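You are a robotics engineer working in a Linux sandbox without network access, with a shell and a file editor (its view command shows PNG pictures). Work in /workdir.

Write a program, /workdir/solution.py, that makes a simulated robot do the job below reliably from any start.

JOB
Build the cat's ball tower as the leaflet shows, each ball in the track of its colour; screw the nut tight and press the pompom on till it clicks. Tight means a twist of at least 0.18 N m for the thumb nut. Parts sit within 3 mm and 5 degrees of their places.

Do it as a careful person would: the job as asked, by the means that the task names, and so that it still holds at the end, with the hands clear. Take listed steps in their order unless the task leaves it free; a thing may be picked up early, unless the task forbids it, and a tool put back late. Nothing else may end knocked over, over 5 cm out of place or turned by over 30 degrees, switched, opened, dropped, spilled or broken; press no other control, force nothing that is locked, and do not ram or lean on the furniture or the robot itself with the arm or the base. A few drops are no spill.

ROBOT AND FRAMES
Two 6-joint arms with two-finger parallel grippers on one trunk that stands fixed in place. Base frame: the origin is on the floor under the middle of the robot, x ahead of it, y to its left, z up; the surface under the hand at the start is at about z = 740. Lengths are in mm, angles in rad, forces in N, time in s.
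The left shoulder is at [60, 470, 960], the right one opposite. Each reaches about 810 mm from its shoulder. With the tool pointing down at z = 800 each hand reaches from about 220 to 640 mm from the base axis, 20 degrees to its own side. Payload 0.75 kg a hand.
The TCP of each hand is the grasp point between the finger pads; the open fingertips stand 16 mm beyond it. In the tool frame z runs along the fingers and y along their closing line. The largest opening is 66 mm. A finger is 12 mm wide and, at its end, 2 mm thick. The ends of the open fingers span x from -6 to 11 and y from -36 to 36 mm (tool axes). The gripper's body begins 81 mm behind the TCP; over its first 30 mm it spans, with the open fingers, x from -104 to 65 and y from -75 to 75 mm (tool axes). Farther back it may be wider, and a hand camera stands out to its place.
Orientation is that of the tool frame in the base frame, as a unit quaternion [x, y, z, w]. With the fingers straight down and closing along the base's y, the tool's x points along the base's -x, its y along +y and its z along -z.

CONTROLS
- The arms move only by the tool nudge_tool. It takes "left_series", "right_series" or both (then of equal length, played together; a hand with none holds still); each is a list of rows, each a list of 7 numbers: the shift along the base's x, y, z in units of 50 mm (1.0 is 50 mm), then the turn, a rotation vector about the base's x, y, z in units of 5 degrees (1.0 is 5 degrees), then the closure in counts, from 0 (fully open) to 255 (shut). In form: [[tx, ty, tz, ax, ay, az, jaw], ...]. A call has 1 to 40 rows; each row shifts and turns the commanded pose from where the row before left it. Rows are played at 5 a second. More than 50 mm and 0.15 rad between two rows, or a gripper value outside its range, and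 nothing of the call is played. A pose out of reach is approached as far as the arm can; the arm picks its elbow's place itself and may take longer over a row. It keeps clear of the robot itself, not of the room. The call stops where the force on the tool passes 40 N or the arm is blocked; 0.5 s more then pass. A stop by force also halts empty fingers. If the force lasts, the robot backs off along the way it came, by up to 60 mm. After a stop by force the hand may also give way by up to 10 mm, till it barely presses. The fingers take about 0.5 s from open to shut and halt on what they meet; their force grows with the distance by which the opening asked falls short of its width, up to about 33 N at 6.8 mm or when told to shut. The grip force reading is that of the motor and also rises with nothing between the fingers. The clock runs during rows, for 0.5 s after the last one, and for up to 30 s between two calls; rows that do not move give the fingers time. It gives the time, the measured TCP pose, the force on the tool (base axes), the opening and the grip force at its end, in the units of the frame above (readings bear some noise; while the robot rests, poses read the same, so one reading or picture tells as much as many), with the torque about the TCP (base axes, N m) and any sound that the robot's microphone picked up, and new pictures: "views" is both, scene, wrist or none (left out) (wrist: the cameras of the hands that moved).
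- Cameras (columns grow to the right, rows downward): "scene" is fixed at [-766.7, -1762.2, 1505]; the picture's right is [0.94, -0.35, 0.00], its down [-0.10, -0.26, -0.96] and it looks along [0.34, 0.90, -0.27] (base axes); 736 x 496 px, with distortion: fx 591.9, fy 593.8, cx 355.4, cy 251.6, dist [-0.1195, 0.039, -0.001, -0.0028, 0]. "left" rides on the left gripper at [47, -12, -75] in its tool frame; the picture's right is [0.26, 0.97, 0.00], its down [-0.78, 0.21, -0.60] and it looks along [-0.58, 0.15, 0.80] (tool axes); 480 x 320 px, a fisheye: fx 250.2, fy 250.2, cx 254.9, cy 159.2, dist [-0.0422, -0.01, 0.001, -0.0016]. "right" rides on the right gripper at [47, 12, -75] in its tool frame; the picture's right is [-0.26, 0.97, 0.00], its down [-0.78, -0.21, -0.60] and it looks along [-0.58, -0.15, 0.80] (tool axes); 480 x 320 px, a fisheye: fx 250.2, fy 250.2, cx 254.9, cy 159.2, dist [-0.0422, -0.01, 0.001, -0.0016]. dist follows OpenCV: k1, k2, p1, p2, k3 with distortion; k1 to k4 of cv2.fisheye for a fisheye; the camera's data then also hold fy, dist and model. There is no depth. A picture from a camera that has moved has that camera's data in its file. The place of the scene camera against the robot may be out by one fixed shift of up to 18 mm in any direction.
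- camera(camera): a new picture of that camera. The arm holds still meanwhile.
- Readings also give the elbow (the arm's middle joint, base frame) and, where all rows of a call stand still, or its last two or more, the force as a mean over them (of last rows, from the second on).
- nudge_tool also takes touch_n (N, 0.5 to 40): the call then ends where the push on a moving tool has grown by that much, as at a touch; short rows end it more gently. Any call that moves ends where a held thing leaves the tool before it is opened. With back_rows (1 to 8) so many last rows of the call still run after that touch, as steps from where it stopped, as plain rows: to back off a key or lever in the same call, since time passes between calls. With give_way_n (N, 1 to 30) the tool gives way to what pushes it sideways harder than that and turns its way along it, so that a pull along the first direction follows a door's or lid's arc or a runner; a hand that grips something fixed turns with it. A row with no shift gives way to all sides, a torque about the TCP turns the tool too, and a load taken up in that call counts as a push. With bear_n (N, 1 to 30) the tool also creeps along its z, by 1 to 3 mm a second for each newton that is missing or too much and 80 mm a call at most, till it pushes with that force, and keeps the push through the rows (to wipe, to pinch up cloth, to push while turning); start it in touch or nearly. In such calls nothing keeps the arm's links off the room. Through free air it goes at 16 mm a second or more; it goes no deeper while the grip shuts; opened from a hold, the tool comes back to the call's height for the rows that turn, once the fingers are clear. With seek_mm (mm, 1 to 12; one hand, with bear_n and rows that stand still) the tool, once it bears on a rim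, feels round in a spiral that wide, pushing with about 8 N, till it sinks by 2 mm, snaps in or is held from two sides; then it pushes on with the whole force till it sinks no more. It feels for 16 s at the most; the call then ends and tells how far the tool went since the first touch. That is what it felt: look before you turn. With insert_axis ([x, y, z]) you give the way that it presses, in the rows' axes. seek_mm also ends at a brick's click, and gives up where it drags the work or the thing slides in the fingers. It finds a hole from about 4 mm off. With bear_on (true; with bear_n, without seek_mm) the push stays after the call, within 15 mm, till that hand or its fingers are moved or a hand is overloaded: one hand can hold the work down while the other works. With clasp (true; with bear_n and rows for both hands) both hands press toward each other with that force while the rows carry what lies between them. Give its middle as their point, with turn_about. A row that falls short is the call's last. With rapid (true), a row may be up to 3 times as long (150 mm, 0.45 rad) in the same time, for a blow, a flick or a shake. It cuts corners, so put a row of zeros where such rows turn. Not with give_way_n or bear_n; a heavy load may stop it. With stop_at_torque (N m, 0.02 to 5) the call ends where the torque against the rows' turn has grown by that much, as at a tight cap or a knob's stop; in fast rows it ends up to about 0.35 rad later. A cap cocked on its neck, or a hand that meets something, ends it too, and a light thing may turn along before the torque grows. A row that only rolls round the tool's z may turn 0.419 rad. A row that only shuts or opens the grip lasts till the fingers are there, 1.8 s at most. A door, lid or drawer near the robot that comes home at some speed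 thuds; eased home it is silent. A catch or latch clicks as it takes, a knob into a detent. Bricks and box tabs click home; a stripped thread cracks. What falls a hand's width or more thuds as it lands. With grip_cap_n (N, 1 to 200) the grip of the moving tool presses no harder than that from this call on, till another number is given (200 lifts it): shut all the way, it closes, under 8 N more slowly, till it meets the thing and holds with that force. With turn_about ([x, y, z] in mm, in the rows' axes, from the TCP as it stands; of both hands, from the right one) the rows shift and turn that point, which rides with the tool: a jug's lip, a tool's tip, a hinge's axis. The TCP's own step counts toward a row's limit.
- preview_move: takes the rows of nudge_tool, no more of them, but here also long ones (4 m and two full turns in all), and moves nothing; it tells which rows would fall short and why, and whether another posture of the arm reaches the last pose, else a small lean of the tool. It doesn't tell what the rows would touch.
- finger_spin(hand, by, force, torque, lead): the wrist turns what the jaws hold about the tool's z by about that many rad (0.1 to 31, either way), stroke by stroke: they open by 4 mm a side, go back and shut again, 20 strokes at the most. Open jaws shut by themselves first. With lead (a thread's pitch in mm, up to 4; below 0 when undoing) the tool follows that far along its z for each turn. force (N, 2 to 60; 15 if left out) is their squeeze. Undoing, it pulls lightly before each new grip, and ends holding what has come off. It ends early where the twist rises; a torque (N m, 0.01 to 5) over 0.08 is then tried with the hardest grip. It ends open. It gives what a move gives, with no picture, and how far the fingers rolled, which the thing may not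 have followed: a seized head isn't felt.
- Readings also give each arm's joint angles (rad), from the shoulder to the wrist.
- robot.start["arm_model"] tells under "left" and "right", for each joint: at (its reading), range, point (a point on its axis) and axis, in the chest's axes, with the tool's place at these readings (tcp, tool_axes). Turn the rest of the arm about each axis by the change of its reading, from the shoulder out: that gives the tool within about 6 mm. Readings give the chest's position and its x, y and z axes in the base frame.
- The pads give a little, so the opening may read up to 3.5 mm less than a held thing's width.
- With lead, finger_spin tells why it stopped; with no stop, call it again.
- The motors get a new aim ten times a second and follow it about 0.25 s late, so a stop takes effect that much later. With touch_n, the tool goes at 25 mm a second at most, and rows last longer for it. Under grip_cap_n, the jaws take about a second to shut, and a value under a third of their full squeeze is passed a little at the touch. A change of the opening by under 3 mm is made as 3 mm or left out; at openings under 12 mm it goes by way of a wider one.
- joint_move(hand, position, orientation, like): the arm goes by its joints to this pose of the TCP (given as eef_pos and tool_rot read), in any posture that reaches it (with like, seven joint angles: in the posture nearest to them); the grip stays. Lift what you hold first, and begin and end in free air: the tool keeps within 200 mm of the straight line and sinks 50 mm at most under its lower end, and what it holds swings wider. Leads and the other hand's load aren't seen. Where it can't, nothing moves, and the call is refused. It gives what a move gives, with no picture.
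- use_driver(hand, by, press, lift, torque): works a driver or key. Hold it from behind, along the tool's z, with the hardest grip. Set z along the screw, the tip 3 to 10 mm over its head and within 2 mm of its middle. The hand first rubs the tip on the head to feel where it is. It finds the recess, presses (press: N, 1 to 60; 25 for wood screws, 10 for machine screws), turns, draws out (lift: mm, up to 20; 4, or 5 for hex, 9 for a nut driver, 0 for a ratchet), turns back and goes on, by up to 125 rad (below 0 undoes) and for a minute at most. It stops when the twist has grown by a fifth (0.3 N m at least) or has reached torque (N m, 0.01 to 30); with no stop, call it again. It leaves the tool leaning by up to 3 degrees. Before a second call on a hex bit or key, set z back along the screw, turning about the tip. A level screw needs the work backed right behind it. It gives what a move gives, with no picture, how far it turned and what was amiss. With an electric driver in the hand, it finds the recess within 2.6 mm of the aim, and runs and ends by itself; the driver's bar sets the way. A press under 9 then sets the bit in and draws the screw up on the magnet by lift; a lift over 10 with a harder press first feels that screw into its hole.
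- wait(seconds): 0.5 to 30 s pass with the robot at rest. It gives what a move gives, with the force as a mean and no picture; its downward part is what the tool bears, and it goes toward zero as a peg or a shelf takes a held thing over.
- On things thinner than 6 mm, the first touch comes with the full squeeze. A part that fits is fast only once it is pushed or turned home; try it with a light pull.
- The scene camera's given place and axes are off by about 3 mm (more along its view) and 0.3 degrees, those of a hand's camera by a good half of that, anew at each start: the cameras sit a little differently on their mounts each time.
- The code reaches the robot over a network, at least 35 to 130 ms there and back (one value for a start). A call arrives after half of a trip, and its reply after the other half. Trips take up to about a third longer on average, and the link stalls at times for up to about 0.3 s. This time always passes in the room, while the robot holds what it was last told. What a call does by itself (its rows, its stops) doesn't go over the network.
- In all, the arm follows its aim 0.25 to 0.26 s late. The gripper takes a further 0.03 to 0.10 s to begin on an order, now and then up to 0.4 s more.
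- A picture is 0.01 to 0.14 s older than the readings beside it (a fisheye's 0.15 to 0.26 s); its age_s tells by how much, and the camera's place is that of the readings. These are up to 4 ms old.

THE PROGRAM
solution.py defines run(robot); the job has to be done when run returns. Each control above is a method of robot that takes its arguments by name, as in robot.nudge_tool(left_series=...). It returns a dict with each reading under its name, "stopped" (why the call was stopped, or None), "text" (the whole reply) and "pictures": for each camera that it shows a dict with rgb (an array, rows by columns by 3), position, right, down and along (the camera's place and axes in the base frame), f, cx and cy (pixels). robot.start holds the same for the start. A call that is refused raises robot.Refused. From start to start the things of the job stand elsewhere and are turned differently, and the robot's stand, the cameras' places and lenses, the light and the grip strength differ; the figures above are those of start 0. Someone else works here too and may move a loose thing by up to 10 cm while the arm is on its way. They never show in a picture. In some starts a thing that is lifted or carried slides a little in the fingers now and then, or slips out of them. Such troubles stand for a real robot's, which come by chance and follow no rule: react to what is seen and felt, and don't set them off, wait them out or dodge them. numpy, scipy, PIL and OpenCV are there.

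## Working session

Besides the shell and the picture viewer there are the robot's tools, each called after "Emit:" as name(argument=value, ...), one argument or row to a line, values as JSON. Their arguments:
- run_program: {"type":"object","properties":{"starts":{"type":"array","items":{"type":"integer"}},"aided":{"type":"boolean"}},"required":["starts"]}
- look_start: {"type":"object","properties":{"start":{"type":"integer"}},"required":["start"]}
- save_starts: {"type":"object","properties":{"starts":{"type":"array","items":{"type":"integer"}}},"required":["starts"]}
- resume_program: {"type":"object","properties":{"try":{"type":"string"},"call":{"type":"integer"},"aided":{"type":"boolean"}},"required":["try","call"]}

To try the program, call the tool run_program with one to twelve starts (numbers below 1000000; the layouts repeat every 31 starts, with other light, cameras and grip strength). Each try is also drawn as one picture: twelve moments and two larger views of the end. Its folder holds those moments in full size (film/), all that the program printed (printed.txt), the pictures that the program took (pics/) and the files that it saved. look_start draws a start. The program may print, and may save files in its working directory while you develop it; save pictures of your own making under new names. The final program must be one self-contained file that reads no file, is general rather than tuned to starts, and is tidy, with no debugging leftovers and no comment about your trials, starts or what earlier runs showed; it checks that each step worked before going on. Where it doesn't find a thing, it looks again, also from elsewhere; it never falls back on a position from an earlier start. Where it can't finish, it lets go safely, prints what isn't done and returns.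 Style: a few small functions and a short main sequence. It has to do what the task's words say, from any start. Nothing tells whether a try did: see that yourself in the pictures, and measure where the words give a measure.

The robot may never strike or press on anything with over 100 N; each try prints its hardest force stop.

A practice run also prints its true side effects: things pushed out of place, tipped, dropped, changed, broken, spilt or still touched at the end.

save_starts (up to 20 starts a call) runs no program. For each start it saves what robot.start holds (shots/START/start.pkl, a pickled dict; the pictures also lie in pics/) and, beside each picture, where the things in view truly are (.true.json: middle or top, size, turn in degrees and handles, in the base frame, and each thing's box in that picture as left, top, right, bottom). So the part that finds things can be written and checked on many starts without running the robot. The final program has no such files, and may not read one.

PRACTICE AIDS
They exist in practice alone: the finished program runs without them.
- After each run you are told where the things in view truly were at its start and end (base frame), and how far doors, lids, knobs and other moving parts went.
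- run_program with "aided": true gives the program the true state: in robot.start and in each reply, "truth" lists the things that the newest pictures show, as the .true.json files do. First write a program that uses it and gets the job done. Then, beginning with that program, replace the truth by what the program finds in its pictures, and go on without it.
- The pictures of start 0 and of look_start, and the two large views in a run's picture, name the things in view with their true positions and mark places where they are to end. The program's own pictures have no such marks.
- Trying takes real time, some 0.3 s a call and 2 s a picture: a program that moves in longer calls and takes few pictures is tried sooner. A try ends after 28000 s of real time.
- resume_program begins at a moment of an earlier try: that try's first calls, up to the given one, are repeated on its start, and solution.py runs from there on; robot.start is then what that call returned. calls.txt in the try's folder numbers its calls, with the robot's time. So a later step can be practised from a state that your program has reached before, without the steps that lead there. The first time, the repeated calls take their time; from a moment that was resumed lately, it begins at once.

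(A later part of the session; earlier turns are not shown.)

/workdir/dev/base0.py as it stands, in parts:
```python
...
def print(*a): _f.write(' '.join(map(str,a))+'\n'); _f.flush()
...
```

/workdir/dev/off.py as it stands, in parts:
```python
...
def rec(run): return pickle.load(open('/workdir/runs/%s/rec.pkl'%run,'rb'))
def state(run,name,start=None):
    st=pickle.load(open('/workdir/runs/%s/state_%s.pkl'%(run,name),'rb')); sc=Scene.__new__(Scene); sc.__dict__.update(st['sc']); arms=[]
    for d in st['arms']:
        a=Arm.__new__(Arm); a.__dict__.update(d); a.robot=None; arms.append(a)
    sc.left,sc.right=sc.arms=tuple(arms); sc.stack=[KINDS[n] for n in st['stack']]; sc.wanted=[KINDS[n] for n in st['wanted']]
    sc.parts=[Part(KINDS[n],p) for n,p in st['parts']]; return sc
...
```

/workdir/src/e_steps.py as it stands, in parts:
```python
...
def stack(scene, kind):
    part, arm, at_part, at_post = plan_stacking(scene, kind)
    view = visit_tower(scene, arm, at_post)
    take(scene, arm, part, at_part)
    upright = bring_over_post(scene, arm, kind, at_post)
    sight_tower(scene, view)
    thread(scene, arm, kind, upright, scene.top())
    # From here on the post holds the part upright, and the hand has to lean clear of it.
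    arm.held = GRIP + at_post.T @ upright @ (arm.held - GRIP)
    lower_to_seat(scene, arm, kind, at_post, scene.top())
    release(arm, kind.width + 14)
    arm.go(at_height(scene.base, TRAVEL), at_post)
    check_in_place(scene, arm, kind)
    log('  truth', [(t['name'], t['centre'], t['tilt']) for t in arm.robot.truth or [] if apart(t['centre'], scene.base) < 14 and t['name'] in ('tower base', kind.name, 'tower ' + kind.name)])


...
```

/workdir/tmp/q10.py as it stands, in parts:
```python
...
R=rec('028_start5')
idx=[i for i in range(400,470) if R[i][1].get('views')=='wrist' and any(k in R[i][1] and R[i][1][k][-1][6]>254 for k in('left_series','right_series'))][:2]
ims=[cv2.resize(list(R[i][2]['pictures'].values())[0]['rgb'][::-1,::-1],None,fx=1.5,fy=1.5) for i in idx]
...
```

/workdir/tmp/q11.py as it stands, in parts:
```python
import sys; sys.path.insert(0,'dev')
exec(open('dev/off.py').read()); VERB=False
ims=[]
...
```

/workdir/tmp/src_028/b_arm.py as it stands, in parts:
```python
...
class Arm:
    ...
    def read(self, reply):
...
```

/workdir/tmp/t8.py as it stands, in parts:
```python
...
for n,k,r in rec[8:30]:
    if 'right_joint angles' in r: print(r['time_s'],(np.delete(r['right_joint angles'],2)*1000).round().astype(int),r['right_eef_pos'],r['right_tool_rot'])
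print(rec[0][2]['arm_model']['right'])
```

```bash
cd /workdir && python - <<'E'
import sys; sys.path.insert(0,'dev')
exec(open('dev/off.py').read())
R=rec('029_start3'); sc=state('029_start3','tight'); a=sc.right; st=pickle.load(open('runs/029_start3/state_tight.pkl','rb'))['n']
T=[]
for i in range(st,len(R)):
    n,kw,r=R[i]; tt={t['name']:t for t in r.get('truth') or []}
    if 'pompom teaser' in tt and 'tower base' in tt and tt['pompom teaser']['centre'][2]>985 and 'right_series' in kw:
        t,b=tt['pompom teaser'],tt['tower base']; T.append((i,np.subtract(t['centre'],b['centre'])[:2].astype(int).tolist(),int(t['centre'][2]),t['tilt'],r['right_contact_force'][2],r['right_eef_pos'][2]))
low=[T[k] for k in range(1,len(T)-1) if T[k+1][5]>T[k][5]+4 and T[k][2]<1003]
print(' '.join('%s z%d t%d F%.0f;'%(x[1],x[2],x[3],x[4]) for x in low))
for x in T[8:24]: print(x)
E
grep -h "  touch" runs/029_start{10,12,6,17}/out.txt | cut -c9-60 | paste - - - | head -8
```

```text
[-6, 2] z1000 t1 F11; [0, -2] z998 t1 F7; [-3, -4] z999 t1 F7; [1, -6] z999 t0 F6; [2, -3] z999 t1 F8; [0, -1] z998 t0 F4; [-1, 0] z998 t0 F3; [-3, -3] z999 t0 F9; [-2, -6] z999 t1 F9; [3, -6] z999 t1 F9; [1, 0] z998 t1 F11; [0, 1] z998 t0 F11; [-3, 1] z1000 t1 F9; [-4, -3] z999 t1 F8; [-5, -5] z999 t1 F8; [2, -8] z999 t0 F8; [5, -3] z1000 t1 F7; [2, 0] z999 t0 F9; [-2, 2] z1000 t0 F8; [-5, -2] z999 t1 F9; [-4, -8] z999 t1 F7; [1, -9] z999 t1 F8; [4, -8] z999 t1 F6; [5, -6] z999 t1 F9; [5, -3] z999 t0 F4; [5, 1] z1000 t1 F7; [2, 2] z999 t1 F12; [0, 4] z999 t0 F7; [-3, 3] z1000 t1 F10; [-6, 1] z1000 t1 F7; [-7, -3] z1000 t0 F4; [-6, -6] z999 t1 F8; [-5, 3] z1000 t1 F12; [-2, -2] z1000 t0 F5; [-3, -4] z999 t0 F8; [2, -5] z999 t1 F9; [3, -4] z999 t1 F5; [0, 0] z990 t0 F0; [0, 0] z990 t0 F0;
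(674, [-5, 3], 1011, 1, -1.8, 984.9)
(675, [-5, 4], 1010, 1, 1.3, 984.0)
(676, [-6, 3], 1009, 1, 0.6, 981.8)
(677, [-7, 2], 1005, 0, 0.7, 978.2)
(678, [-7, 1], 999, 0, 4.2, 972.8)
(679, [-6, 2], 1000, 1, 10.9, 972.7)
(680, [-7, 2], 1008, 0, -1.7, 980.9)
(681, [-1, -2], 1009, 1, 1.5, 982.0)
(682, [-1, -2], 1008, 1, 0.0, 981.7)
(683, [-1, -3], 1006, 0, 0.9, 979.6)
(684, [-1, -4], 1000, 0, 1.8, 972.8)
(685, [0, -2], 998, 1, 6.7, 971.5)
(686, [-1, -2], 1010, 0, -2.1, 983.1)
(687, [-2, -4], 1010, 1, -0.4, 983.8)
(688, [-2, -4], 1010, 1, -0.9, 983.0)
(689, [-2, -5], 1008, 0, -0.1, 981.1)
[ 0.6  0.  -1.9] [-1.6 -1.7 10.5] 22.8	[-1.4  0.6 -1.8] [-3.1 -3.4 10. ] 22.8	[ 0.3  0.5 -1.8] [-0.9 -2.1  9. ] 22.8
[-0.  -0.  -1.8] [-1.3 -1.   7.6] 22.8	[-1.3  0.4 -3.3] [1.2 0.9 3. ] 22.8	[-0.9 -0.3 -9.6] [ 0.4 -0.2  3.9] 22.8
[-0.3 -1.6 -1.1] [-2.9 -2.3  8.6] 22.9	[-0.1  0.3 -1.8] [1.  1.2 6.5] 22.9	[-0.9  0.6 -1.1] [-1.1 -0.2 10. ] 22.9
[ 0.   1.  -0.9] [-2.  -1.1 10.2] 22.9	[ 1.4  1.  -0.9] [-2.5 -2.7  9.1] 22.9	[-0.9  0.5 -9.1] [ 0.9  0.1 10.5] 22.9
[ 0.1  0.2 -1. ] [-1.  -2.9  9.1] 22.7	[ 0.1 -0.2 -3.2] [1.9 1.9 5.5] 22.7	[-1.4  0.2 -1.4] [-0.2 -1.5  5.8] 22.7
[-0.1 -0.6 -1.2] [-0.1 -2.9  7.9] 22.7	[-0.3 -0.9 -1.5] [-2.  -1.9  7.4] 22.7	[-1.8 -0.7 -7.1] [-0.5  0.3  0.3] 22.7
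[-0.4 -0.8 -3.8] [-1.9 -1.1  7.2] 22.6	[ 0.3 -0.7 -5.6] [-2.8 -3.9  9.2] 22.6	[-0.3 -0.8 -5.2] [0.7 1.5 3.5] 22.6
[ -1.5  -0.2 -11.3] [1.8 3.2 1.7] 22.6		
```

```bash
cd /workdir; ls; wc -l src/*.py dev/*; cat src/a_head.py src/b_arm.py
```

```text
__pycache__
dev
pics
runs
shots
solution.py
src
start0
tmp
   78 src/a_head.py
  234 src/b_arm.py
  268 src/c_view.py
  215 src/d_scene.py
  325 src/e_steps.py
  213 src/f_finish.py
   69 src/g_main.py
   66 dev/base0.py
    6 dev/build.sh
   27 dev/cam0.py
   10 dev/mapv.py
   10 dev/mont.py
   13 dev/moves.py
   52 dev/off.py
   36 dev/rec.py
    2 dev/sub.py
    5 dev/sum.sh
    8 dev/tl.py
 1637 total
"""Builds the cat's ball tower as the leaflet shows.

The hands calibrate themselves on the parts lying on the table. Each part is then
found with a hand camera, gripped with the hand leaning clear of the post, and
carried all the way down to its seat. Lengths are in mm, directions in degrees.
"""
from collections import namedtuple
from functools import cached_property
from itertools import product

import cv2
import numpy as np
from scipy.ndimage import distance_transform_edt, gaussian_filter1d, maximum_filter, minimum_filter1d
from scipy.optimize import least_squares
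from scipy.spatial import cKDTree
from scipy.spatial.transform import Rotation

UP = np.array([0.0, 0.0, 1.0])
TABLE = 740.0
POST_TOP = TABLE + 221.0
SHOULDER = TABLE + 186.0  # where the post narrows
THREAD = TABLE + 200.0  # where the nut's foot meets the thread
PITCH = 1.25
TRAVEL = POST_TOP + 24.0
PLATFORM = 182.0  # the robot's own platform ends short of this x
FULL_OPENING = 66.0


class Failed(Exception):
    """A step did not work."""


# ---------------------------------------------------------------- geometry

def about_z(angle):
    c, s = np.cos(angle), np.sin(angle)
    return np.array([[c, -s, 0], [s, c, 0], [0, 0, 1]])


def about_y(angle):
    c, s = np.cos(angle), np.sin(angle)
    return np.array([[c, 0, s], [0, 1, 0], [-s, 0, c]])


def lean(azimuth, tilt):
    """Tool axes with the fingers `tilt` off the vertical toward `azimuth`, the camera on top."""
    return about_z(np.radians(azimuth + 180)) @ about_y(np.radians(180 + tilt))


def level(azimuth):
    return about_z(np.radians(azimuth))[:, 0]


def bearing(vector):
    return np.degrees(np.arctan2(vector[1], vector[0]))


def wrapped(degrees):
    return (degrees + 180) % 360 - 180


def unit(vectors):
    return vectors / (np.linalg.norm(vectors, axis=-1, keepdims=True) + 1e-12)


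def at_height(point, z):
    return np.array([point[0], point[1], z], float)


def apart(a, b):
    """Distance on the table."""
    return float(np.hypot(a[0] - b[0], a[1] - b[1]))


def turn_between(start, end):
    return Rotation.from_matrix(end @ start.T).as_rotvec()




# ---------------------------------------------------------------- arms

GRIP = np.array([-1.5, 0.0, 9.0])
# Joint offsets, the shoulder's shift, and the hand camera's shift and turn on its mount.
LIKELY_ERRORS = np.repeat([0.012, 0.045, 4.0, 3.0, 0.003], 3)


class Arm:
    """One arm: its kinematics, their calibration, and moves that make up for joint friction.

    Moves steer `held`, a point in tool axes: the middle of the grip, or the foot of a gripped part.
    """

    LOW = np.array([-2.9, -1.6, 0.45, -2.9, 0.27, -2.97])
    HIGH = np.array([2.9, 1.21, 2.9, 2.9, 2.1, 2.97])
    SLACK = np.array([0.06, 0.0, 0.1, 0.06, 0.06, 0.06])  # how far an aim may lie beyond these
    LEVER = np.array([600.0, 600.0, 450.0, 150.0, 200.0, 60.0])
    STIFFNESS = 1000 * np.array([80.0, 190.0, 300.0, 70.0, 100.0, 10.5])  # N mm per rad

    def __init__(self, robot, side):
        self.robot, self.side = robot, side
        self.sign = 1 if side == "right" else -1
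        model = robot.start["arm_model"][side]
        shoulder, elbow, wrist = (np.array(model["point"][i]) for i in (1, 3, 5))
        self.shoulder = shoulder + robot.start["chest position"]
        self.links = [np.linalg.norm(v) for v in (elbow - shoulder, wrist - elbow, model["tcp"] - wrist)]
        self.crook = np.arccos(unit(elbow - shoulder) @ unit(wrist - elbow)) - model["at"][3]
        self.errors = np.zeros(len(LIKELY_ERRORS))
        self.lag_up = np.array([-3, 4, 0, -6, -4, -6]) / 1000
        self.lag_down = np.array([3, 26, 16, 4, 5, 6]) / 1000
        self.opening_asked, self.held, self.load, self.sounds = FULL_OPENING, GRIP, None, []
        self.read(robot.start)
        tcp, axes = self.forward(self.q)
        picture = robot.start["pictures"][side]
        camera = Rotation.from_matrix(np.column_stack([picture["right"], picture["down"], picture["along"]]))
        self.mount = axes.T @ (picture["position"] - tcp), axes.T @ camera.as_matrix()
        self.aim = self.q.copy()

    def forward(self, q):
        swing = about_z(self.sign * q[0])
        forearm = swing @ about_y(q[1] + q[2])
        axes = forearm @ about_z(self.sign * q[3]) @ about_y(q[4]) @ about_z(self.sign * q[5])
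        upper = swing @ about_y(q[1] - self.crook)
        return self.shoulder + np.column_stack([upper[:, 2], forearm[:, 2], axes[:, 2]]) @ self.links, axes

    def inverse(self, tcp, axes):
        upper, fore, hand = self.links
        wrist = tcp - hand * axes[:, 2] - self.shoulder
        bend = np.arccos(np.clip((wrist @ wrist - upper ** 2 - fore ** 2) / (2 * upper * fore), -1, 1))
        swing = np.arctan2(wrist[1], wrist[0])
        lift = (np.arctan2(np.hypot(*wrist[:2]), wrist[2])
                - np.arctan2(fore * np.sin(bend), upper + fore * np.cos(bend)))
        m = (about_z(swing) @ about_y(lift + bend)).T @ axes
        return np.array([self.sign * swing, lift + self.crook, bend - self.crook,
                         self.sign * np.arctan2(m[1, 2], m[0, 2]), np.arccos(np.clip(m[2, 2], -1, 1)),
                         self.sign * np.arctan2(m[2, 1], -m[2, 0])])

    def tool(self, q=None):
        """Where the TCP truly is at these joint readings, and the tool's axes."""
        tcp, axes = self.forward((self.q if q is None else q) + self.errors[:6])
        return tcp + self.errors[6:9], axes

    def pose(self, q=None):
        tcp, axes = self.tool(q)
        return tcp + axes @ self.held, axes

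    def joints(self, point, axes):
        """The joint readings that truly give this pose."""
        return self.inverse(point - axes @ self.held - self.errors[6:9], axes) - self.errors[:6]

    def allows(self, q):
        return bool(np.all(q > self.LOW) and np.all(q < self.HIGH))

    def can_aim(self, q):
        return bool(np.all(q > self.LOW - self.SLACK) and np.all(q < self.HIGH + self.SLACK + 0.01))

    def reaches(self, point, axes):
        return self.allows(self.joints(point, axes))

    def nearest(self, point, axes):
        """The joint readings for a pose, drawn in toward the shoulder if it is too far out."""
        for _ in range(150):
            q = self.joints(point, axes)
            if q[2] > self.LOW[2] - 0.03 and q[1] < self.HIGH[1] + 0.005:
                break
            point = point - 2 * level(self.outward(point))
        return q

    def outward(self, point):
        return bearing(point - self.shoulder)

    def facing(self, point, offset, tilt):
        """Tool axes for a point, turned by `offset` from the arm's own direction."""
        return lean(self.outward(point) + offset, tilt)

    def read(self, reply):
        self.reply = reply
        self.q = self.inverse(np.array(reply[self.side + "_eef_pos"]),
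                              Rotation.from_quat(reply[self.side + "_tool_rot"]).as_matrix())
        self.opening = reply[self.side + "_opening"]
        self.force, self.torque = np.array(reply[self.side + "_contact_force"]), np.array(reply[self.side + "_torque"])
        if reply.get("heard"):
            self.sounds.append(str(reply["heard"]))

    def lose_aim(self):
        self.aim = self.q - (self.lag_up + self.lag_down) / 2

    def anchor(self):
        """Sets the commanded pose to a known value. Only in free air."""
        self.lose_aim()
        self.aim[2] = max(self.aim[2], 0.35)
        tcp, axes = self.forward(self.aim)
        self.read(self.robot.joint_move(hand=self.side, position=tcp.tolist(),
                                        orientation=Rotation.from_matrix(axes).as_quat().tolist(),
                                        like=np.insert(self.aim, 2, 0).tolist()))

    def play(self, aims, rest=2, **options):
        """Commands these joint aims, a row each."""
        jaw = float(np.clip(255 * (1 - self.opening_asked / FULL_OPENING), 0, 255))
        rows, (tcp, axes) = [], self.forward(self.aim)
        for aim in np.clip(np.reshape(aims, (-1, 6)), self.LOW - self.SLACK, self.HIGH + self.SLACK):
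            next_tcp, next_axes = self.forward(aim)
            shift, turn = next_tcp - tcp, turn_between(axes, next_axes)
            parts = int(max(np.linalg.norm(shift) / 48, np.linalg.norm(turn) / 0.145)) + 1
            rows += [[*(shift / 50 / parts).tolist(), *(np.degrees(turn) / 5 / parts).tolist(), jaw]] * parts
            tcp, axes, self.aim = next_tcp, next_axes, aim
        rows += [[0, 0, 0, 0, 0, 0, jaw]] * rest
        for first in range(0, len(rows), 40):
            self.read(self.robot.nudge_tool(**{self.side + "_series": rows[first:first + 40]}, **options))
            if self.reply["stopped"] or "short by" in self.reply["text"]:
                self.lose_aim()
                raise Failed(f"the {self.side} arm was stopped")

    def touching(self):
        """Whether the force is more than friction and a carried load account for."""
        return self.force[2] > 5 or np.linalg.norm(self.force) > 11

    def follow(self, path, free=True, **options):
        """Moves through joint readings, leading each joint by the lag it shows in its direction."""
        lag, passed, heading, aims = self.q - self.aim, self.q, np.zeros(6), []
        for q in path:
            moving = np.abs(q - passed) * self.LEVER > 0.3
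            heading = np.where(moving, np.sign(q - passed), heading)
            passed = np.where(moving, q, passed)
            lag = np.where(heading > 0, self.lag_up, np.where(heading < 0, self.lag_down, lag))
            aims.append(passed - lag)
        self.play(aims, **options)
        if free and not self.touching():
            lag = np.clip(self.q - self.aim, -0.08, 0.08)
            self.lag_up = np.where(heading > 0, lag, np.minimum(self.lag_up, lag))
            self.lag_down = np.where(heading < 0, lag, np.maximum(self.lag_down, lag))

    def line(self, start, end, step):
        """Joint readings along the straight line between two poses."""
        turn = turn_between(start[1], end[1])
        count = int(max(np.linalg.norm(end[0] - start[0]), 300 * np.linalg.norm(turn)) / step) + 1
        return [self.nearest(start[0] + s * (end[0] - start[0]), Rotation.from_rotvec(s * turn).as_matrix() @ start[1])
                for s in np.arange(1, count + 1) / count]

    def route(self, point, axes, height, step=30):
        """Joint readings that lead up to `height`, across, and down to a pose."""
        here = self.pose()
        up = self.line(here, (at_height(here[0], max(height, here[0][2])), here[1]), step)
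        over = at_height(point, max(height, point[2])), axes
        end = self.nearest(*over)
        count = int(np.linalg.norm((end - up[-1]) * np.maximum(self.LEVER, 230)) / step) + 1
        across = [self.lifted(q, height) for q in np.linspace(up[-1], end, count + 1)]
        return up + across + [end] + self.line(over, (point, axes), step)

    def lifted(self, q, height):
        """These joint readings, changed so that neither finger dips below a height."""
        point, axes = self.pose(q)
        return self.nearest(point + max(height - point[2] + abs(axes[2, 1]) * self.opening_asked / 2, 0) * UP, axes)

    def sweep(self, point, axes, step=15):
        """Poses on the straight way to a pose. The hand turns about the vertical, within its roll."""
        start, end = (np.r_[p, (bearing(a[:, 0]) - self.outward(p)) % 360, np.degrees(np.arcsin(a[2, 0]))]
                      for p, a in (self.pose(), (point, axes)))
        count = int(max(apart(start, end), 2 * abs(end[3] - start[3])) / step) + 2
        return [(row[:3], self.facing(row[:3], *row[3:])) for row in np.linspace(start, end, count)]

    def go(self, point, axes=None, step=15, **options):
        """Moves in a straight line."""
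        here = self.pose()
        self.follow(self.line(here, (point, here[1] if axes is None else axes), step), **options)

    def travel(self, point, axes, height=TRAVEL):
        self.follow(self.route(point, axes, height))

    def settle(self, point, axes, within, tries=6):
        """Corrects until the pose is met within so many mm."""
        for _ in range(tries):
            now, now_axes = self.pose()
            if max(np.linalg.norm((now - point) * [1, 1, 0.7]), 50 * np.linalg.norm(turn_between(now_axes, axes))) < within:
                return
            self.follow([self.nearest(point, axes)])
            if np.linalg.norm(self.force) > 14:
                raise Failed(f"the {self.side} hand met something")

    def sink(self, point, axes, step=30, within=1.5):
        """Goes down to a point step by step. Tells whether it got there before it met something."""
        for _ in range(int((self.pose()[0][2] - point[2]) / step) + 5):
            z = self.pose()[0][2]
            if z < point[2] + within:
                return True
            self.go(at_height(point, max(z - step, point[2])), axes, step=step / 3)
            log('      sink', self.pose()[0] - at_height(point, max(z - step, point[2])), round(self.pose()[0][2]), self.force)
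            if self.force[2] > 5:
                break
        return self.pose()[0][2] < point[2] + within

    def strain(self, force):
        """By how much the joints must be led for the held point to push with this force."""
        here = self.pose()[0]
        levers = np.array([self.pose(self.q + step)[0] - here for step in 1e-4 * np.eye(6)]) / 1e-4
        return levers @ force / self.STIFFNESS

    def push(self, point, axes, force, **options):
        """Aims at a pose, and leans into the held point with this force."""
        self.play([self.nearest(point, axes) - (self.lag_up + self.lag_down) / 2 + self.strain(force)], **options)

    def set_opening(self, opening, **options):
        self.opening_asked = opening
        self.play([], rest=3, **options)

    def look(self):
        self.play([], rest=1, views="wrist")
        return View(self)

    def park(self):
        home = self.shoulder + [270, 0, 80]
        self.travel(home, self.facing(home, 180, 0))
```

```bash
cd /workdir; cat src/c_view.py src/d_scene.py
```

```text
# ---------------------------------------------------------------- parts

class Kind:
    """A round part. `paint` is a word, or a hue with its range of saturation and its least brightness.

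    `edges` are its outlines, each made of (radius, height) circles; a hole's radius is negative.
    It is searched for at the height `face`, and gripped at the height `grip`, where it is `width` wide.
    """

    def __init__(self, name, paint, radius, height, edges, face, grip=0.0, width=30.0, floor=0.0):
        self.name, self.paint, self.radius, self.height = name, paint, radius, height
        self.edges = [np.array(circles, float) for circles in edges]
        self.face, self.grip, self.width, self.floor = face, grip, width, floor


def track(name, hue, radius):
    return Kind(name, (hue, 0.3, 2, 0), radius, 20, [[(radius, 16), (radius, 1)], [(-6.3, 20)]], 12, grip=15, floor=3)


def ball(name, paint, radius=16):
    latitudes = np.radians(np.arange(-70, 71, 5))
    circles = [0, radius] + (radius - 0.2) * np.column_stack([np.cos(latitudes), np.sin(latitudes)])
    return Kind(name, paint, radius, 2 * radius, [circles], radius, grip=radius, width=2 * radius)


BASE = Kind("base", (217, 0.3, 2, 0), 106, 27, [[(106, 23.8), (106, 5)]], 18, floor=10)
TRACKS = [track("green track", 130, 94), track("yellow track", 50, 82), track("orange track", 20, 70)]
BALLS = [ball(colour + " ball", (hue, 0.14, 0.66, 1.1))
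         for colour, hue in (("blue", 210), ("green", 128), ("yellow", 54), ("orange", 31))]
ROOF = Kind("roof", (0, 0.3, 2, 0), 58, 18, [[(57.9, 1.8)], [(-6.3, 18)]], 3, grip=17)
SPACER = Kind("spacer", "white", 17, 22, [[(17.1, 22)], [(-6.3, 20)]], 22, grip=14, width=34)
NUT = Kind("nut", "black", 16, 14, [[(15.7, z) for z in range(0, 15, 2)]], 10, grip=10.5, width=32)
POMPOM, CAP = ball("pompom", (335, 0.14, 2, 0), 11), ball("cap", (275, 0.14, 2, 0), 12)
CAP_LENGTH, TEASER = 22.0, 56.0  # the teaser's length is that from the cap's middle to the pompom's
STAND = Kind("stand", "white", 56, 8, [], 8)
POST = Kind("post", None, 6, POST_TOP - TABLE, [], 0, grip=55, width=12)
DISCS = [BASE, *TRACKS, ROOF]


# ---------------------------------------------------------------- pictures

FINGER = np.array([(-6, 0, 17), (-6, 3, 17), (3, 0, 17), (3, 3, 17), (26, 3, -38), (26, 22, -38), (30, 24, -50),
                   (22, 4, -66), (-26, 3, -47), (-22, 4, -66), (22, 26, -66)], float)
AROUND = np.array([level(azimuth) for azimuth in range(0, 360, 5)])


def ramp(values, low, high):
    return np.clip((values - low) / (high - low), 0, 1)


def square(middle, reach, cell):
    """A level grid of points."""
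    steps = cell * np.arange(-int(reach / cell), int(reach / cell) + 1)
    return middle + np.stack(np.meshgrid(steps, steps, [0], indexing="ij"), -1)[:, :, 0]


class View:
    """A hand camera's picture, with the joint readings at which it was taken."""

    def __init__(self, arm):
        picture = arm.reply["pictures"][arm.side]
        self.arm, self.q = arm, arm.q
        self.swing = 0.0  # turns the camera about the closing line, to see a part that hangs askew as upright
        self.focal = np.array([picture["f"], picture["fy"]])
        self.middle = np.array([picture["cx"], picture["cy"]])
        self.lens = np.r_[picture["dist"][::-1], 1.0]
        rgb = cv2.GaussianBlur(picture["rgb"].astype(np.float32), (0, 0), 0.6)
        self.clear = self.free_of_fingers(rgb.shape[:2], arm.opening)
        self.grey = self.table_colour(rgb)
        self.rgb = rgb / self.grey
        hue, self.saturation, self.value = cv2.split(cv2.cvtColor(self.rgb, cv2.COLOR_RGB2HSV))
        # A burnt-out pixel takes the hue of the nearest sound one.
        self.hue = hue[tuple(distance_transform_edt(rgb.max(2) > 249, return_distances=False, return_indices=True))]

    def camera(self):
        (tcp, axes), (position, turn), errors = self.arm.tool(self.q), self.arm.mount, self.arm.errors
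        swung = axes @ about_y(np.radians(self.swing))
        return tcp + axes @ GRIP + swung @ (position + errors[9:12] - GRIP), swung @ cv2.Rodrigues(errors[12:])[0] @ turn

    def through_lens(self, points):
        radius = np.hypot(points[..., :1], points[..., 1:2]) + 1e-9
        angle = np.minimum(np.arctan2(radius, points[..., 2:]), 1.6)
        return self.middle + self.focal * points[..., :2] / radius * angle * np.polyval(self.lens, angle ** 2)

    def pixels(self, points):
        position, axes = self.camera()
        return self.through_lens((points - position) @ axes)

    def free_of_fingers(self, shape, opening):
        clear = np.zeros(shape, np.uint8)
        cv2.circle(clear, tuple(self.middle.astype(int).tolist()), int(0.98 * self.focal[0]), 1, -1)
        for side in (1, -1):
            corners = (FINGER + [0, opening / 2, 0]) * [1, side, 1]
            points = np.linspace(corners, np.roll(corners, 1, 0), 4).reshape(-1, 3)
            outline = self.through_lens((points - self.arm.mount[0] - self.arm.errors[9:12]) @ self.arm.mount[1])
            cv2.fillConvexPoly(clear, cv2.convexHull(outline.astype(np.int32)), 0)
        return cv2.erode(clear, np.ones((9, 9), np.uint8))

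    def table_colour(self, rgb):
        """The commonest grey under the hand, which sets white balance and brightness."""
        points = square(at_height(self.camera()[0], TABLE), 400, 8)
        colours, seen = self.sample(rgb, points)
        colours = colours[seen & (points[..., 0] > 280)]
        grey = colours[(np.ptp(colours, axis=1) < 0.25 * colours.max(1)) & (colours.max(1) > 60)]
        return np.median(grey, 0) if len(grey) > 20 else np.full(3, 130, np.float32)

    def sample(self, image, points, slant=58):
        """The image at a grid of points, and which of them are in sight from above."""
        columns, rows = np.moveaxis(self.pixels(points).astype(np.float32), -1, 0)
        steep = unit(self.camera()[0] - points)[..., 2] > np.cos(np.radians(slant))
        seen = cv2.remap(self.clear, columns, rows, cv2.INTER_NEAREST) > 0
        return cv2.remap(image, columns, rows, cv2.INTER_LINEAR), seen & steep

    def likeness(self, paint):
        """From 0 to 1, how much each pixel looks like this paint."""
        if paint == "white":
            return ramp(self.value, 1.05, min(1.35, 245 / self.grey.max() + 0.06)) * ramp(self.saturation, 0.2, 0.12)
        if paint == "black":
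            return ramp(self.value, 0.6, 0.42)
        hue, least, most, bright = paint
        off = np.abs(wrapped(self.hue - hue))
        return (ramp(off, *((13, 8) if hue < 90 else (24, 14))) * ramp(self.value, bright - 0.12, bright + 0.12)
                * ramp(self.saturation, 0.6 * least, 1.4 * least) * ramp(self.saturation, most + 0.06, most - 0.06))

    @cached_property
    def bare(self):
        """Where the picture shows the table's even grey."""
        grey = (self.saturation < np.minimum(0.25 * (self.value - 0.4), 0.12)) & (self.value < 1.22)
        even = cv2.morphologyEx(self.value, cv2.MORPH_GRADIENT, np.ones((3, 3))) < 0.1
        return cv2.dilate(cv2.erode((grey & even).astype(np.float32), np.ones((5, 5))), np.ones((7, 7)))

    def strength(self, paint):
        """An image that falls evenly across the edge of a part of this paint."""
        if paint in ("white", "black"):
            return self.rgb.mean(2) * (1 if paint == "white" else -1)
        hue = 315 if paint is ROOF.paint else paint[0]  # tells the red roof from the orange track under it
        return self.rgb @ np.cos(np.radians(hue - np.array([0, 120, 240]))).astype(np.float32)

    def edge(self, strength, circles, place, reach):
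        """Rays through one edge, sought within `reach` of where it would be, their circles, and the count in sight."""
        position, axes = self.camera()
        pixel = np.linalg.norm(place - position) / self.focal[0]
        ways = AROUND[::int(np.clip(24 * pixel / abs(circles[:, 0]).max(), 1, 4))]
        extent = ((ways @ (place - position))[:, None] + circles[:, 0]) / (position[2] - place[2] - circles[:, 1])
        outer = circles[extent.argmax(1)]
        rims = place + outer[:, :1] * ways + outer[:, 1:] * UP
        reach = min(reach, 0.7 * abs(circles[:, 0]).max()) + 2 * pixel
        steps = np.arange(-reach, reach, pixel / 4)
        values, seen = self.sample(strength, rims[:, None] + steps[:, None] * ways[:, None], 70)
        seen = minimum_filter1d(seen, 17, axis=1)
        if len(circles) == 2:
            # A wall that is seen nearly edge-on blurs into its rim.
            slant = -(unit(rims - position) * ways).sum(1)
            seen &= ((slant < 0.02) | (slant > 0.42))[:, None]
        fall = -4 * gaussian_filter1d(values, 2.5, axis=1, order=1, mode="nearest") * seen
        peak, rows = fall.argmax(1), np.arange(len(ways))
        sharp = (fall[rows, peak] > 0.03) & minimum_filter1d(seen, 7, axis=1, mode="constant")[rows, peak]
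        rays = (rims + steps[peak, None] * ways - position) @ axes
        return rays[sharp], np.abs(outer[sharp]), [seen[:, len(steps) // 2].sum()]

    def outline(self, kind, place, reach):
        strength = self.strength(kind.paint)
        return [np.concatenate(x) for x in zip(*(self.edge(strength, circles, place, reach) for circles in kind.edges))]

    def gaps(self, outline, place):
        """By about how many pixels an outline misses a part standing at this place."""
        position, axes = self.camera()
        rays, circles = outline[0] @ axes.T, outline[1]
        hits = rays * ((place[2] + circles[:, 1] - position[2]) / rays[:, 2])[:, None]
        spokes = (position + hits - place) * [1, 1, 0]
        length, distance = np.linalg.norm(spokes, axis=1), np.linalg.norm(hits, axis=1)
        across = np.sqrt(1 - ((spokes * hits).sum(1) / length / distance) ** 2)
        return (length - circles[:, 0]) * across * self.focal[0] / distance


def ring_mean(values, seen, inner, outer):
    """The mean over a ring round each cell, and the share of the ring that is seen."""
    radius = np.linalg.norm(square(np.zeros(3), outer, 1), axis=2)
    ring = ((radius >= inner) & (radius <= outer)).astype(np.float32)
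    total, count = (cv2.filter2D(image.astype(np.float32), -1, ring / ring.sum(), borderType=cv2.BORDER_CONSTANT)
                    for image in (values * seen, seen))
    return total / np.maximum(count, 0.05), count


def spot(views, kind, middle, reach):
    """(score, place) of the patches of a part's colour and size round `middle`, the best first."""
    radius, height = kind.radius, kind.face
    cell = radius / (12 if radius > 30 else 8 if reach < 200 else 5)
    points = square(middle + height * UP, reach + 1.5 * radius, cell)
    values, seen = np.array([view.sample(view.likeness(kind.paint), points) for view in views]).swapaxes(0, 1)
    count = seen.sum(0)
    values, seen, size = (values * seen).sum(0) / np.maximum(count, 1), count > 0, radius / cell
    inside, share = ring_mean(values, seen, 0.5 * size, 0.88 * size)
    score = (inside - ring_mean(values, seen, 1.15 * size, 1.45 * size)[0]) * (share > 0.45)
    if kind is SPACER:
        score *= 1 - ring_mean(values, seen, 0, 0.2 * size)[0]
    peaks = (score > 0.3) & (score == maximum_filter(score, int(2 * size)))
    peaks &= np.linalg.norm(points - middle - height * UP, axis=2) <= reach
    return sorted(zip(score[peaks], points[peaks] - height * UP), key=lambda peak: -peak[0])


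def silhouette(views, kind, place):
    """The middle of a part that lies on its side, and the share of it that shows."""
    points = square(place + kind.face * UP, 2.2 * kind.radius, 0.5)
    values, seen = np.array([view.sample(view.likeness(kind.paint), points) for view in views]).swapaxes(0, 1)
    patch = points[(values * seen).sum(0) > 0.5 * np.maximum(seen.sum(0), 1), :2].astype(np.float32)
    if len(patch) < 200:
        return place, 0.0
    area, x, y = map(cv2.moments(cv2.convexHull(patch)).get, ("m00", "m10", "m01"))
    return np.array([x / area, y / area, place[2]]), min(area / (2 * kind.radius) ** 2, 1)


def fit(views, kind, place, reach=4.0, free_height=False):
    """A part's place from its outline, and the share of the outline in sight that agrees."""
    if kind is CAP:
        return silhouette(views, kind, place)
    axes = np.eye(3)[:3 if free_height else 2]
    for width in (reach, max(reach / 2, 2), 2):
        outlines = [(view, view.outline(kind, place, width)) for view in views]

        def gaps(shift):
            return np.concatenate([view.gaps(outline, place + shift @ axes) for view, outline in outlines])
        if sum(len(outline[0]) for _, outline in outlines) < 12:
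            return place, 0.0
        result = least_squares(gaps, np.zeros(len(axes)), loss="cauchy", f_scale=0.35 * width)
        place = place + result.x @ axes
    return place, np.sum(np.abs(result.fun) < 1.4) / max(sum(outline[2].sum() for _, outline in outlines), 20)


def fit_swing(view, kind, foot, swing):
    """The share of a held part's outline that agrees with a swing near this one, and that swing."""
    def gaps(x):
        view.swing = x[3]
        return np.r_[view.gaps(outline, x[:3]), 0.1 * (x[:3] - foot)]
    x = np.r_[foot, swing]
    for width in (5, 2.5, 2):
        view.swing = x[3]
        outline = view.outline(kind, x[:3], width)
        if len(outline[0]) < 12:
            return 0.0, 0.0
        result = least_squares(gaps, x, loss="cauchy", f_scale=0.35 * width)
        x = result.x
    return np.sum(np.abs(result.fun) < 1.0) / max(outline[2].sum(), 20), x[3]


def calibrate(arms, sightings):
    """Fits the arms' errors so that all sightings (view, kind, place) of each part agree."""
    kinds = list(dict.fromkeys(kind for _, kind, _ in sightings))
    places = {name: np.median([place for _, kind, place in sightings if kind is name], 0) for name in kinds}
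    for reach in (None, 5.0, 2.5):
        outlines = [(view, kind, view.outline(kind, places[kind] if reach else place, reach or 2.5))
                    for view, kind, place in sightings]

        def gaps(x):
            for arm, errors in zip(arms, x[:len(arms) * len(LIKELY_ERRORS)].reshape(len(arms), -1)):
                arm.errors = errors * LIKELY_ERRORS
            for name, xy in zip(kinds, x[len(arms) * len(LIKELY_ERRORS):].reshape(-1, 2)):
                places[name] = at_height(10 * xy, TABLE)
            misses = np.concatenate([view.gaps(outline, places[name]) for view, name, outline in outlines])
            scale = 0.7 if reach else 3.0
            return np.r_[scale * np.sign(misses) * np.sqrt(np.log1p((misses / scale) ** 2)),
                         x[:len(arms) * len(LIKELY_ERRORS)]]
        start = np.concatenate([arm.errors / LIKELY_ERRORS for arm in arms] + [places[name][:2] / 10 for name in kinds])
        result = least_squares(gaps, start, max_nfev=25)
        misses = gaps(result.x)
    return places, misses


# ---------------------------------------------------------------- the table

# Where each hand looks from: x and y from the base, the hand's offset and its tilt.
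LOOKOUTS = {"left": [(-130, 300, 60, 35), (10, 280, 35, 45), (-130, 120, 45, 35), (-150, -30, 20, 45),
                     (-50, 30, -15, 47), (-130, 120, -45, 35), (10, 280, -35, 45)],
            "right": [(-130, -380, 60, 35), (20, -390, 35, 45), (170, -330, 20, 45), (20, -190, 50, 45),
                      (-130, 0, 25, 40), (-30, -30, -25, 45), (-140, -180, -70, 30), (120, -330, -25, 45),
                      (-60, -420, -40, 40)]}


def block(xs, ys, zs):
    steps = [np.linspace(low, high, int((high - low) / 13) + 2) for low, high in (xs, ys, zs)]
    return np.stack(np.meshgrid(*steps), -1).reshape(-1, 3)


BODY = np.vstack([block((-25, 25), (-75, 75), (-94, -81)), block((25, 65), (-30, 30), (-91, -78)),
                  block((-101, -25), (-26, 26), (-109, -96)), block((-111, -90), (-26, 26), (-140, -117))])


def hand_points(opening):
    finger = np.linspace(FINGER[[0, 1, 2, 3, 3, 1]], FINGER[[8, 9, 4, 4, 5, 6]], 8).reshape(-1, 3) + [0, opening / 2, 0]
    return np.vstack([finger, finger * [1, -1, 1], BODY])


def solid(place, radius, height):
    """Points that fill an upright cylinder."""
    rings = np.vstack([r * AROUND[::max(1, int(60 / (r + 5)))] for r in np.arange(radius, 0, -7)])
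    return np.vstack([place + rings + z * UP for z in np.arange(height, 0, -8)])


def seen_through(views, points):
    """Behind which of these points the pictures show bare table."""
    bare, seen = np.array([view.sample(view.bare, points) for view in views]).swapaxes(0, 1)
    return (bare * seen).sum(0) > np.maximum(0.35 * seen.sum(0), 0.5)


class Part:
    def __init__(self, kind, place):
        self.kind, self.place = kind, place


class Scene:
    """What is where: the tower so far, the loose parts, and all else that stands on the table."""

    def __init__(self, robot):
        self.left, self.right = self.arms = Arm(robot, "left"), Arm(robot, "right")
        self.base, self.stack, self.parts, self.clutter = None, [BASE], [], np.zeros((0, 3))
        self.wanted = [*TRACKS, ROOF, *BALLS, NUT, CAP, POMPOM] + [SPACER] * 4
        self.nut_turned, self.clicked, self.rounds = 0.0, False, 0

    def foot(self, storey):
        """The height at which a part of the tower stands, or the next one will."""
        z = TABLE + sum(kind.height for kind in self.stack[:storey])
        return max(z, THREAD - PITCH * self.nut_turned / 360) if ROOF in self.stack[:storey] else z

    def top(self):
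        return self.foot(len(self.stack))

    def part(self, kind):
        for part in self.parts:
            if part.kind is kind:
                return part
        raise Failed(f"the {kind.name} was not found")

    def add(self, kind):
        self.wanted.remove(kind)
        if kind not in BALLS:
            self.stack.append(kind)

    def channel(self):
        """The radius and the floor height of the channel under the topmost spacer."""
        kind = self.stack[-2]
        return kind.radius - 20.5, self.foot(len(self.stack) - 2) + kind.floor

    def shows_in_place(self, view, kind):
        """Whether a picture shows the next part in its place on the tower."""
        if kind in BALLS:
            radius, floor = self.channel()
            return any(score > 0.62 and abs(apart(place, self.base) - radius) < 8
                       for score, place in spot([view], kind, at_height(self.base, floor), radius + 10))
        ring = at_height(self.base, self.top() + kind.face) + 0.7 * kind.radius * AROUND
        values, seen = view.sample(view.likeness(kind.paint), ring[None])
        return (values * seen).sum() > 0.45 * seen.sum()

    def give_way_to(self, arm):
        other = self.left if arm is self.right else self.right
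        if apart(other.pose()[0], other.shoulder + [270, 0, 0]) > 40:
            other.park()

    def find_base(self):
        for arm, x, y in ((self.right, 350, -130), (self.left, 350, 80), (self.right, 350, -330)):
            point = np.array([x, y, TRAVEL + 30])
            arm.travel(point, arm.facing(point, -25 * arm.sign, 45))
            found = spot([arm.look()], BASE, point * [1, 1, 0] + [150, 0, TABLE], 300)
            arm.park()
            if found and found[0][0] > 0.6:
                self.base = found[0][1]
                return
        raise Failed("the tower's base was not found")

    def look_round(self):
        """Pictures of the whole table, each time from somewhat other places."""
        views, middle = [], self.base + 30 * min(self.rounds, 1) * level(137 * self.rounds)
        self.rounds += 1
        for arm in self.arms:
            arm.opening_asked = FULL_OPENING
            for x, y, offset, tilt in LOOKOUTS[arm.side]:
                point = at_height(middle + [x, y, 0], TRAVEL + 12)
                arm.travel(point, arm.facing(point, offset, tilt))
                views.append(arm.look())
            arm.park()
        return views

    def survey(self):
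        """Finds the base, calibrates the arms on the round parts, and maps the table."""
        for arm in self.arms:
            arm.anchor()
            arm.park()
        self.find_base()
        views, sightings = self.look_round(), []
        for view in views:
            for kind in DISCS:
                for score, place in spot([view], kind, at_height(view.camera()[0], TABLE), 400)[:1]:
                    place, agreed = fit([view], kind, place, 14, free_height=True)
                    if score > 0.6 and agreed > 0.6 and abs(place[2] - TABLE) < 45:
                        sightings.append((view, kind, place))
        places, misses = calibrate(self.arms, sightings)
        log('cal', len(sightings), np.median(np.abs(misses)), *[np.r_[np.degrees(a.errors[:6]), a.errors[6:12]] for a in self.arms])
        self.base = places.get(BASE, self.base)
        self.map_table(views)

    def map_table(self, views):
        """Finds the loose parts. Clutter is whatever else hides the bare table."""
        grid = square(self.base, 640, 8)
        layers = [(grid + z * UP, seen_through(views, grid + z * UP)) for z in range(0, 160, 10)]
        free = cv2.morphologyEx(layers[0][1].astype(np.uint8), cv2.MORPH_OPEN, np.ones((2, 2)))
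        patches = cv2.connectedComponents(cv2.dilate(free, np.ones((2, 2))), connectivity=4)[1]
        largest = np.argmax(np.bincount(patches[free > 0]))
        self.outline = cv2.convexHull(grid[(patches == largest) & (free > 0), :2].astype(np.float32))
        found = {kind: self.locate(views, kind, self.base, 700) for kind in dict.fromkeys(self.wanted)}
        pairs = [([cap], [pompom]) for cap in found[CAP] for pompom in found[POMPOM] if abs(apart(cap, pompom) - TEASER) < 12]
        found[CAP], found[POMPOM] = pairs[0] if pairs else ([], [])
        self.parts = [Part(kind, place) for kind, places in found.items() for place in places[:self.wanted.count(kind)]]
        self.parts += [Part(STAND, place) for _, place in spot(views, STAND, self.base + [-100, -300, 0], 200)[:1]]
        blocked = (free == 0) & (np.apply_along_axis(self.inland, 2, grid) > 20)
        for part in self.parts + [Part(BASE, self.base)]:
            blocked &= np.linalg.norm(grid - part.place, axis=2) > part.kind.radius + (24 if part.kind is STAND else 12)
        clutter = []
        for points, free in layers:
            blocked &= ~free
            clutter.append(points[blocked] + 5 * UP)
        self.clutter = np.vstack(clutter)
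        log('parts', [(p.kind.name, p.place.round()) for p in self.parts], len(self.clutter))

    def inland(self, point):
        """How far a point lies within the table's edge."""
        return cv2.pointPolygonTest(self.outline, (float(point[0]), float(point[1])), True)

    def locate(self, views, kind, middle, reach):
        """Places of the loose parts of this kind that these pictures show, the surest first."""
        found = []
        for score, place in [peak for peak in spot(views, kind, middle, reach) if self.inland(peak[1]) > -45][:10]:
            place, share = fit(views, kind, place, 5, free_height=kind in BALLS and len(views) > 1)
            log('    cand', kind.name, round(score, 2), round(share, 2), place.round())
            if share > 0.3 and abs(place[2] - TABLE) < 12 and apart(place, self.base) > BASE.radius:
                found.append((score * share, place))
        return [place for _, place in sorted(found, key=lambda item: -item[0])]

    def obstacles(self, without=(), tower=True):
        solids = [solid(part.place, part.kind.radius, part.kind.height) for part in self.parts if part not in without]
        if tower:
            solids += [solid(at_height(self.base, self.foot(storey)), kind.radius, kind.height)
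                       for storey, kind in enumerate(self.stack)]
            solids.append(solid(self.base, 6, POST_TOP - TABLE))
        return cKDTree(np.vstack([self.clutter, *solids]))

    def free_places(self, radius, obstacles, swept=False):
        """Places on the table with this much room; if `swept`, also all the way from the tower."""
        places = square(self.base, 200 if swept else 450, 6 if swept else 9).reshape(-1, 3)
        places = places[(places[:, 0] > PLATFORM + radius) & [self.inland(place) > 0.6 * radius + 15 for place in places]]
        ways = np.linspace(places, self.base, 5)[:4] if swept else places[None]
        return places[obstacles.query(ways + 10 * UP)[0].min(0) > radius + 6]


def crowding(obstacles, points, margin=22.0):
    """Grows as these points come within the margin of anything."""
    gaps = obstacles.query(points, distance_upper_bound=margin)[0]
    return float(np.sum((1 - np.minimum(gaps, margin) / margin) ** 3))


Stance = namedtuple("Stance", "cost axes tilt sign")


# The wrist's roll ends near the arm's own direction, so a hand stays on one side of it.
OFFSETS = {1: np.arange(7, 180, 6), -1: -np.arange(7, 180, 6), 0: np.r_[7:180:6, -7:-180:-6]}


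def stances(arm, point, tilts, opening, obstacles, rise, offsets=OFFSETS[0], short=0):
    """The ways to lean at a point, `short` of it, and to rise from it; the roomiest first."""
    found, hand = [], hand_points(opening) - GRIP
    for tilt in tilts:
        for offset in wrapped(np.array(offsets)):
            axes = arm.facing(point, offset, tilt)
            tip = point - short * axes[:, 2]
            # At full stretch it is enough to come within a few mm.
            joints = [arm.joints(tip + z * UP - 3 * level(arm.outward(tip)), axes) for z in np.linspace(0, rise, 4)]
            points = tip + hand @ axes.T
            if abs(offset) > 6 and points[:, 0].min() > PLATFORM and all(map(arm.allows, joints)):
                lowest, highest = np.min(joints, 0), np.max(joints, 0)
                strain = 3 * max(0.8 - lowest[2], 0) + 8 * max(highest[1] - 1.15, 0) + max(0.45 - lowest[4], 0)
                cost = crowding(obstacles, points) + abs(abs(offset) - 25) / 200 + abs(tilt - tilts[0]) / 50 + strain
                found.append(Stance(cost, axes, tilt, int(np.sign(offset))))
    return sorted(found, key=lambda stance: stance.cost)
```

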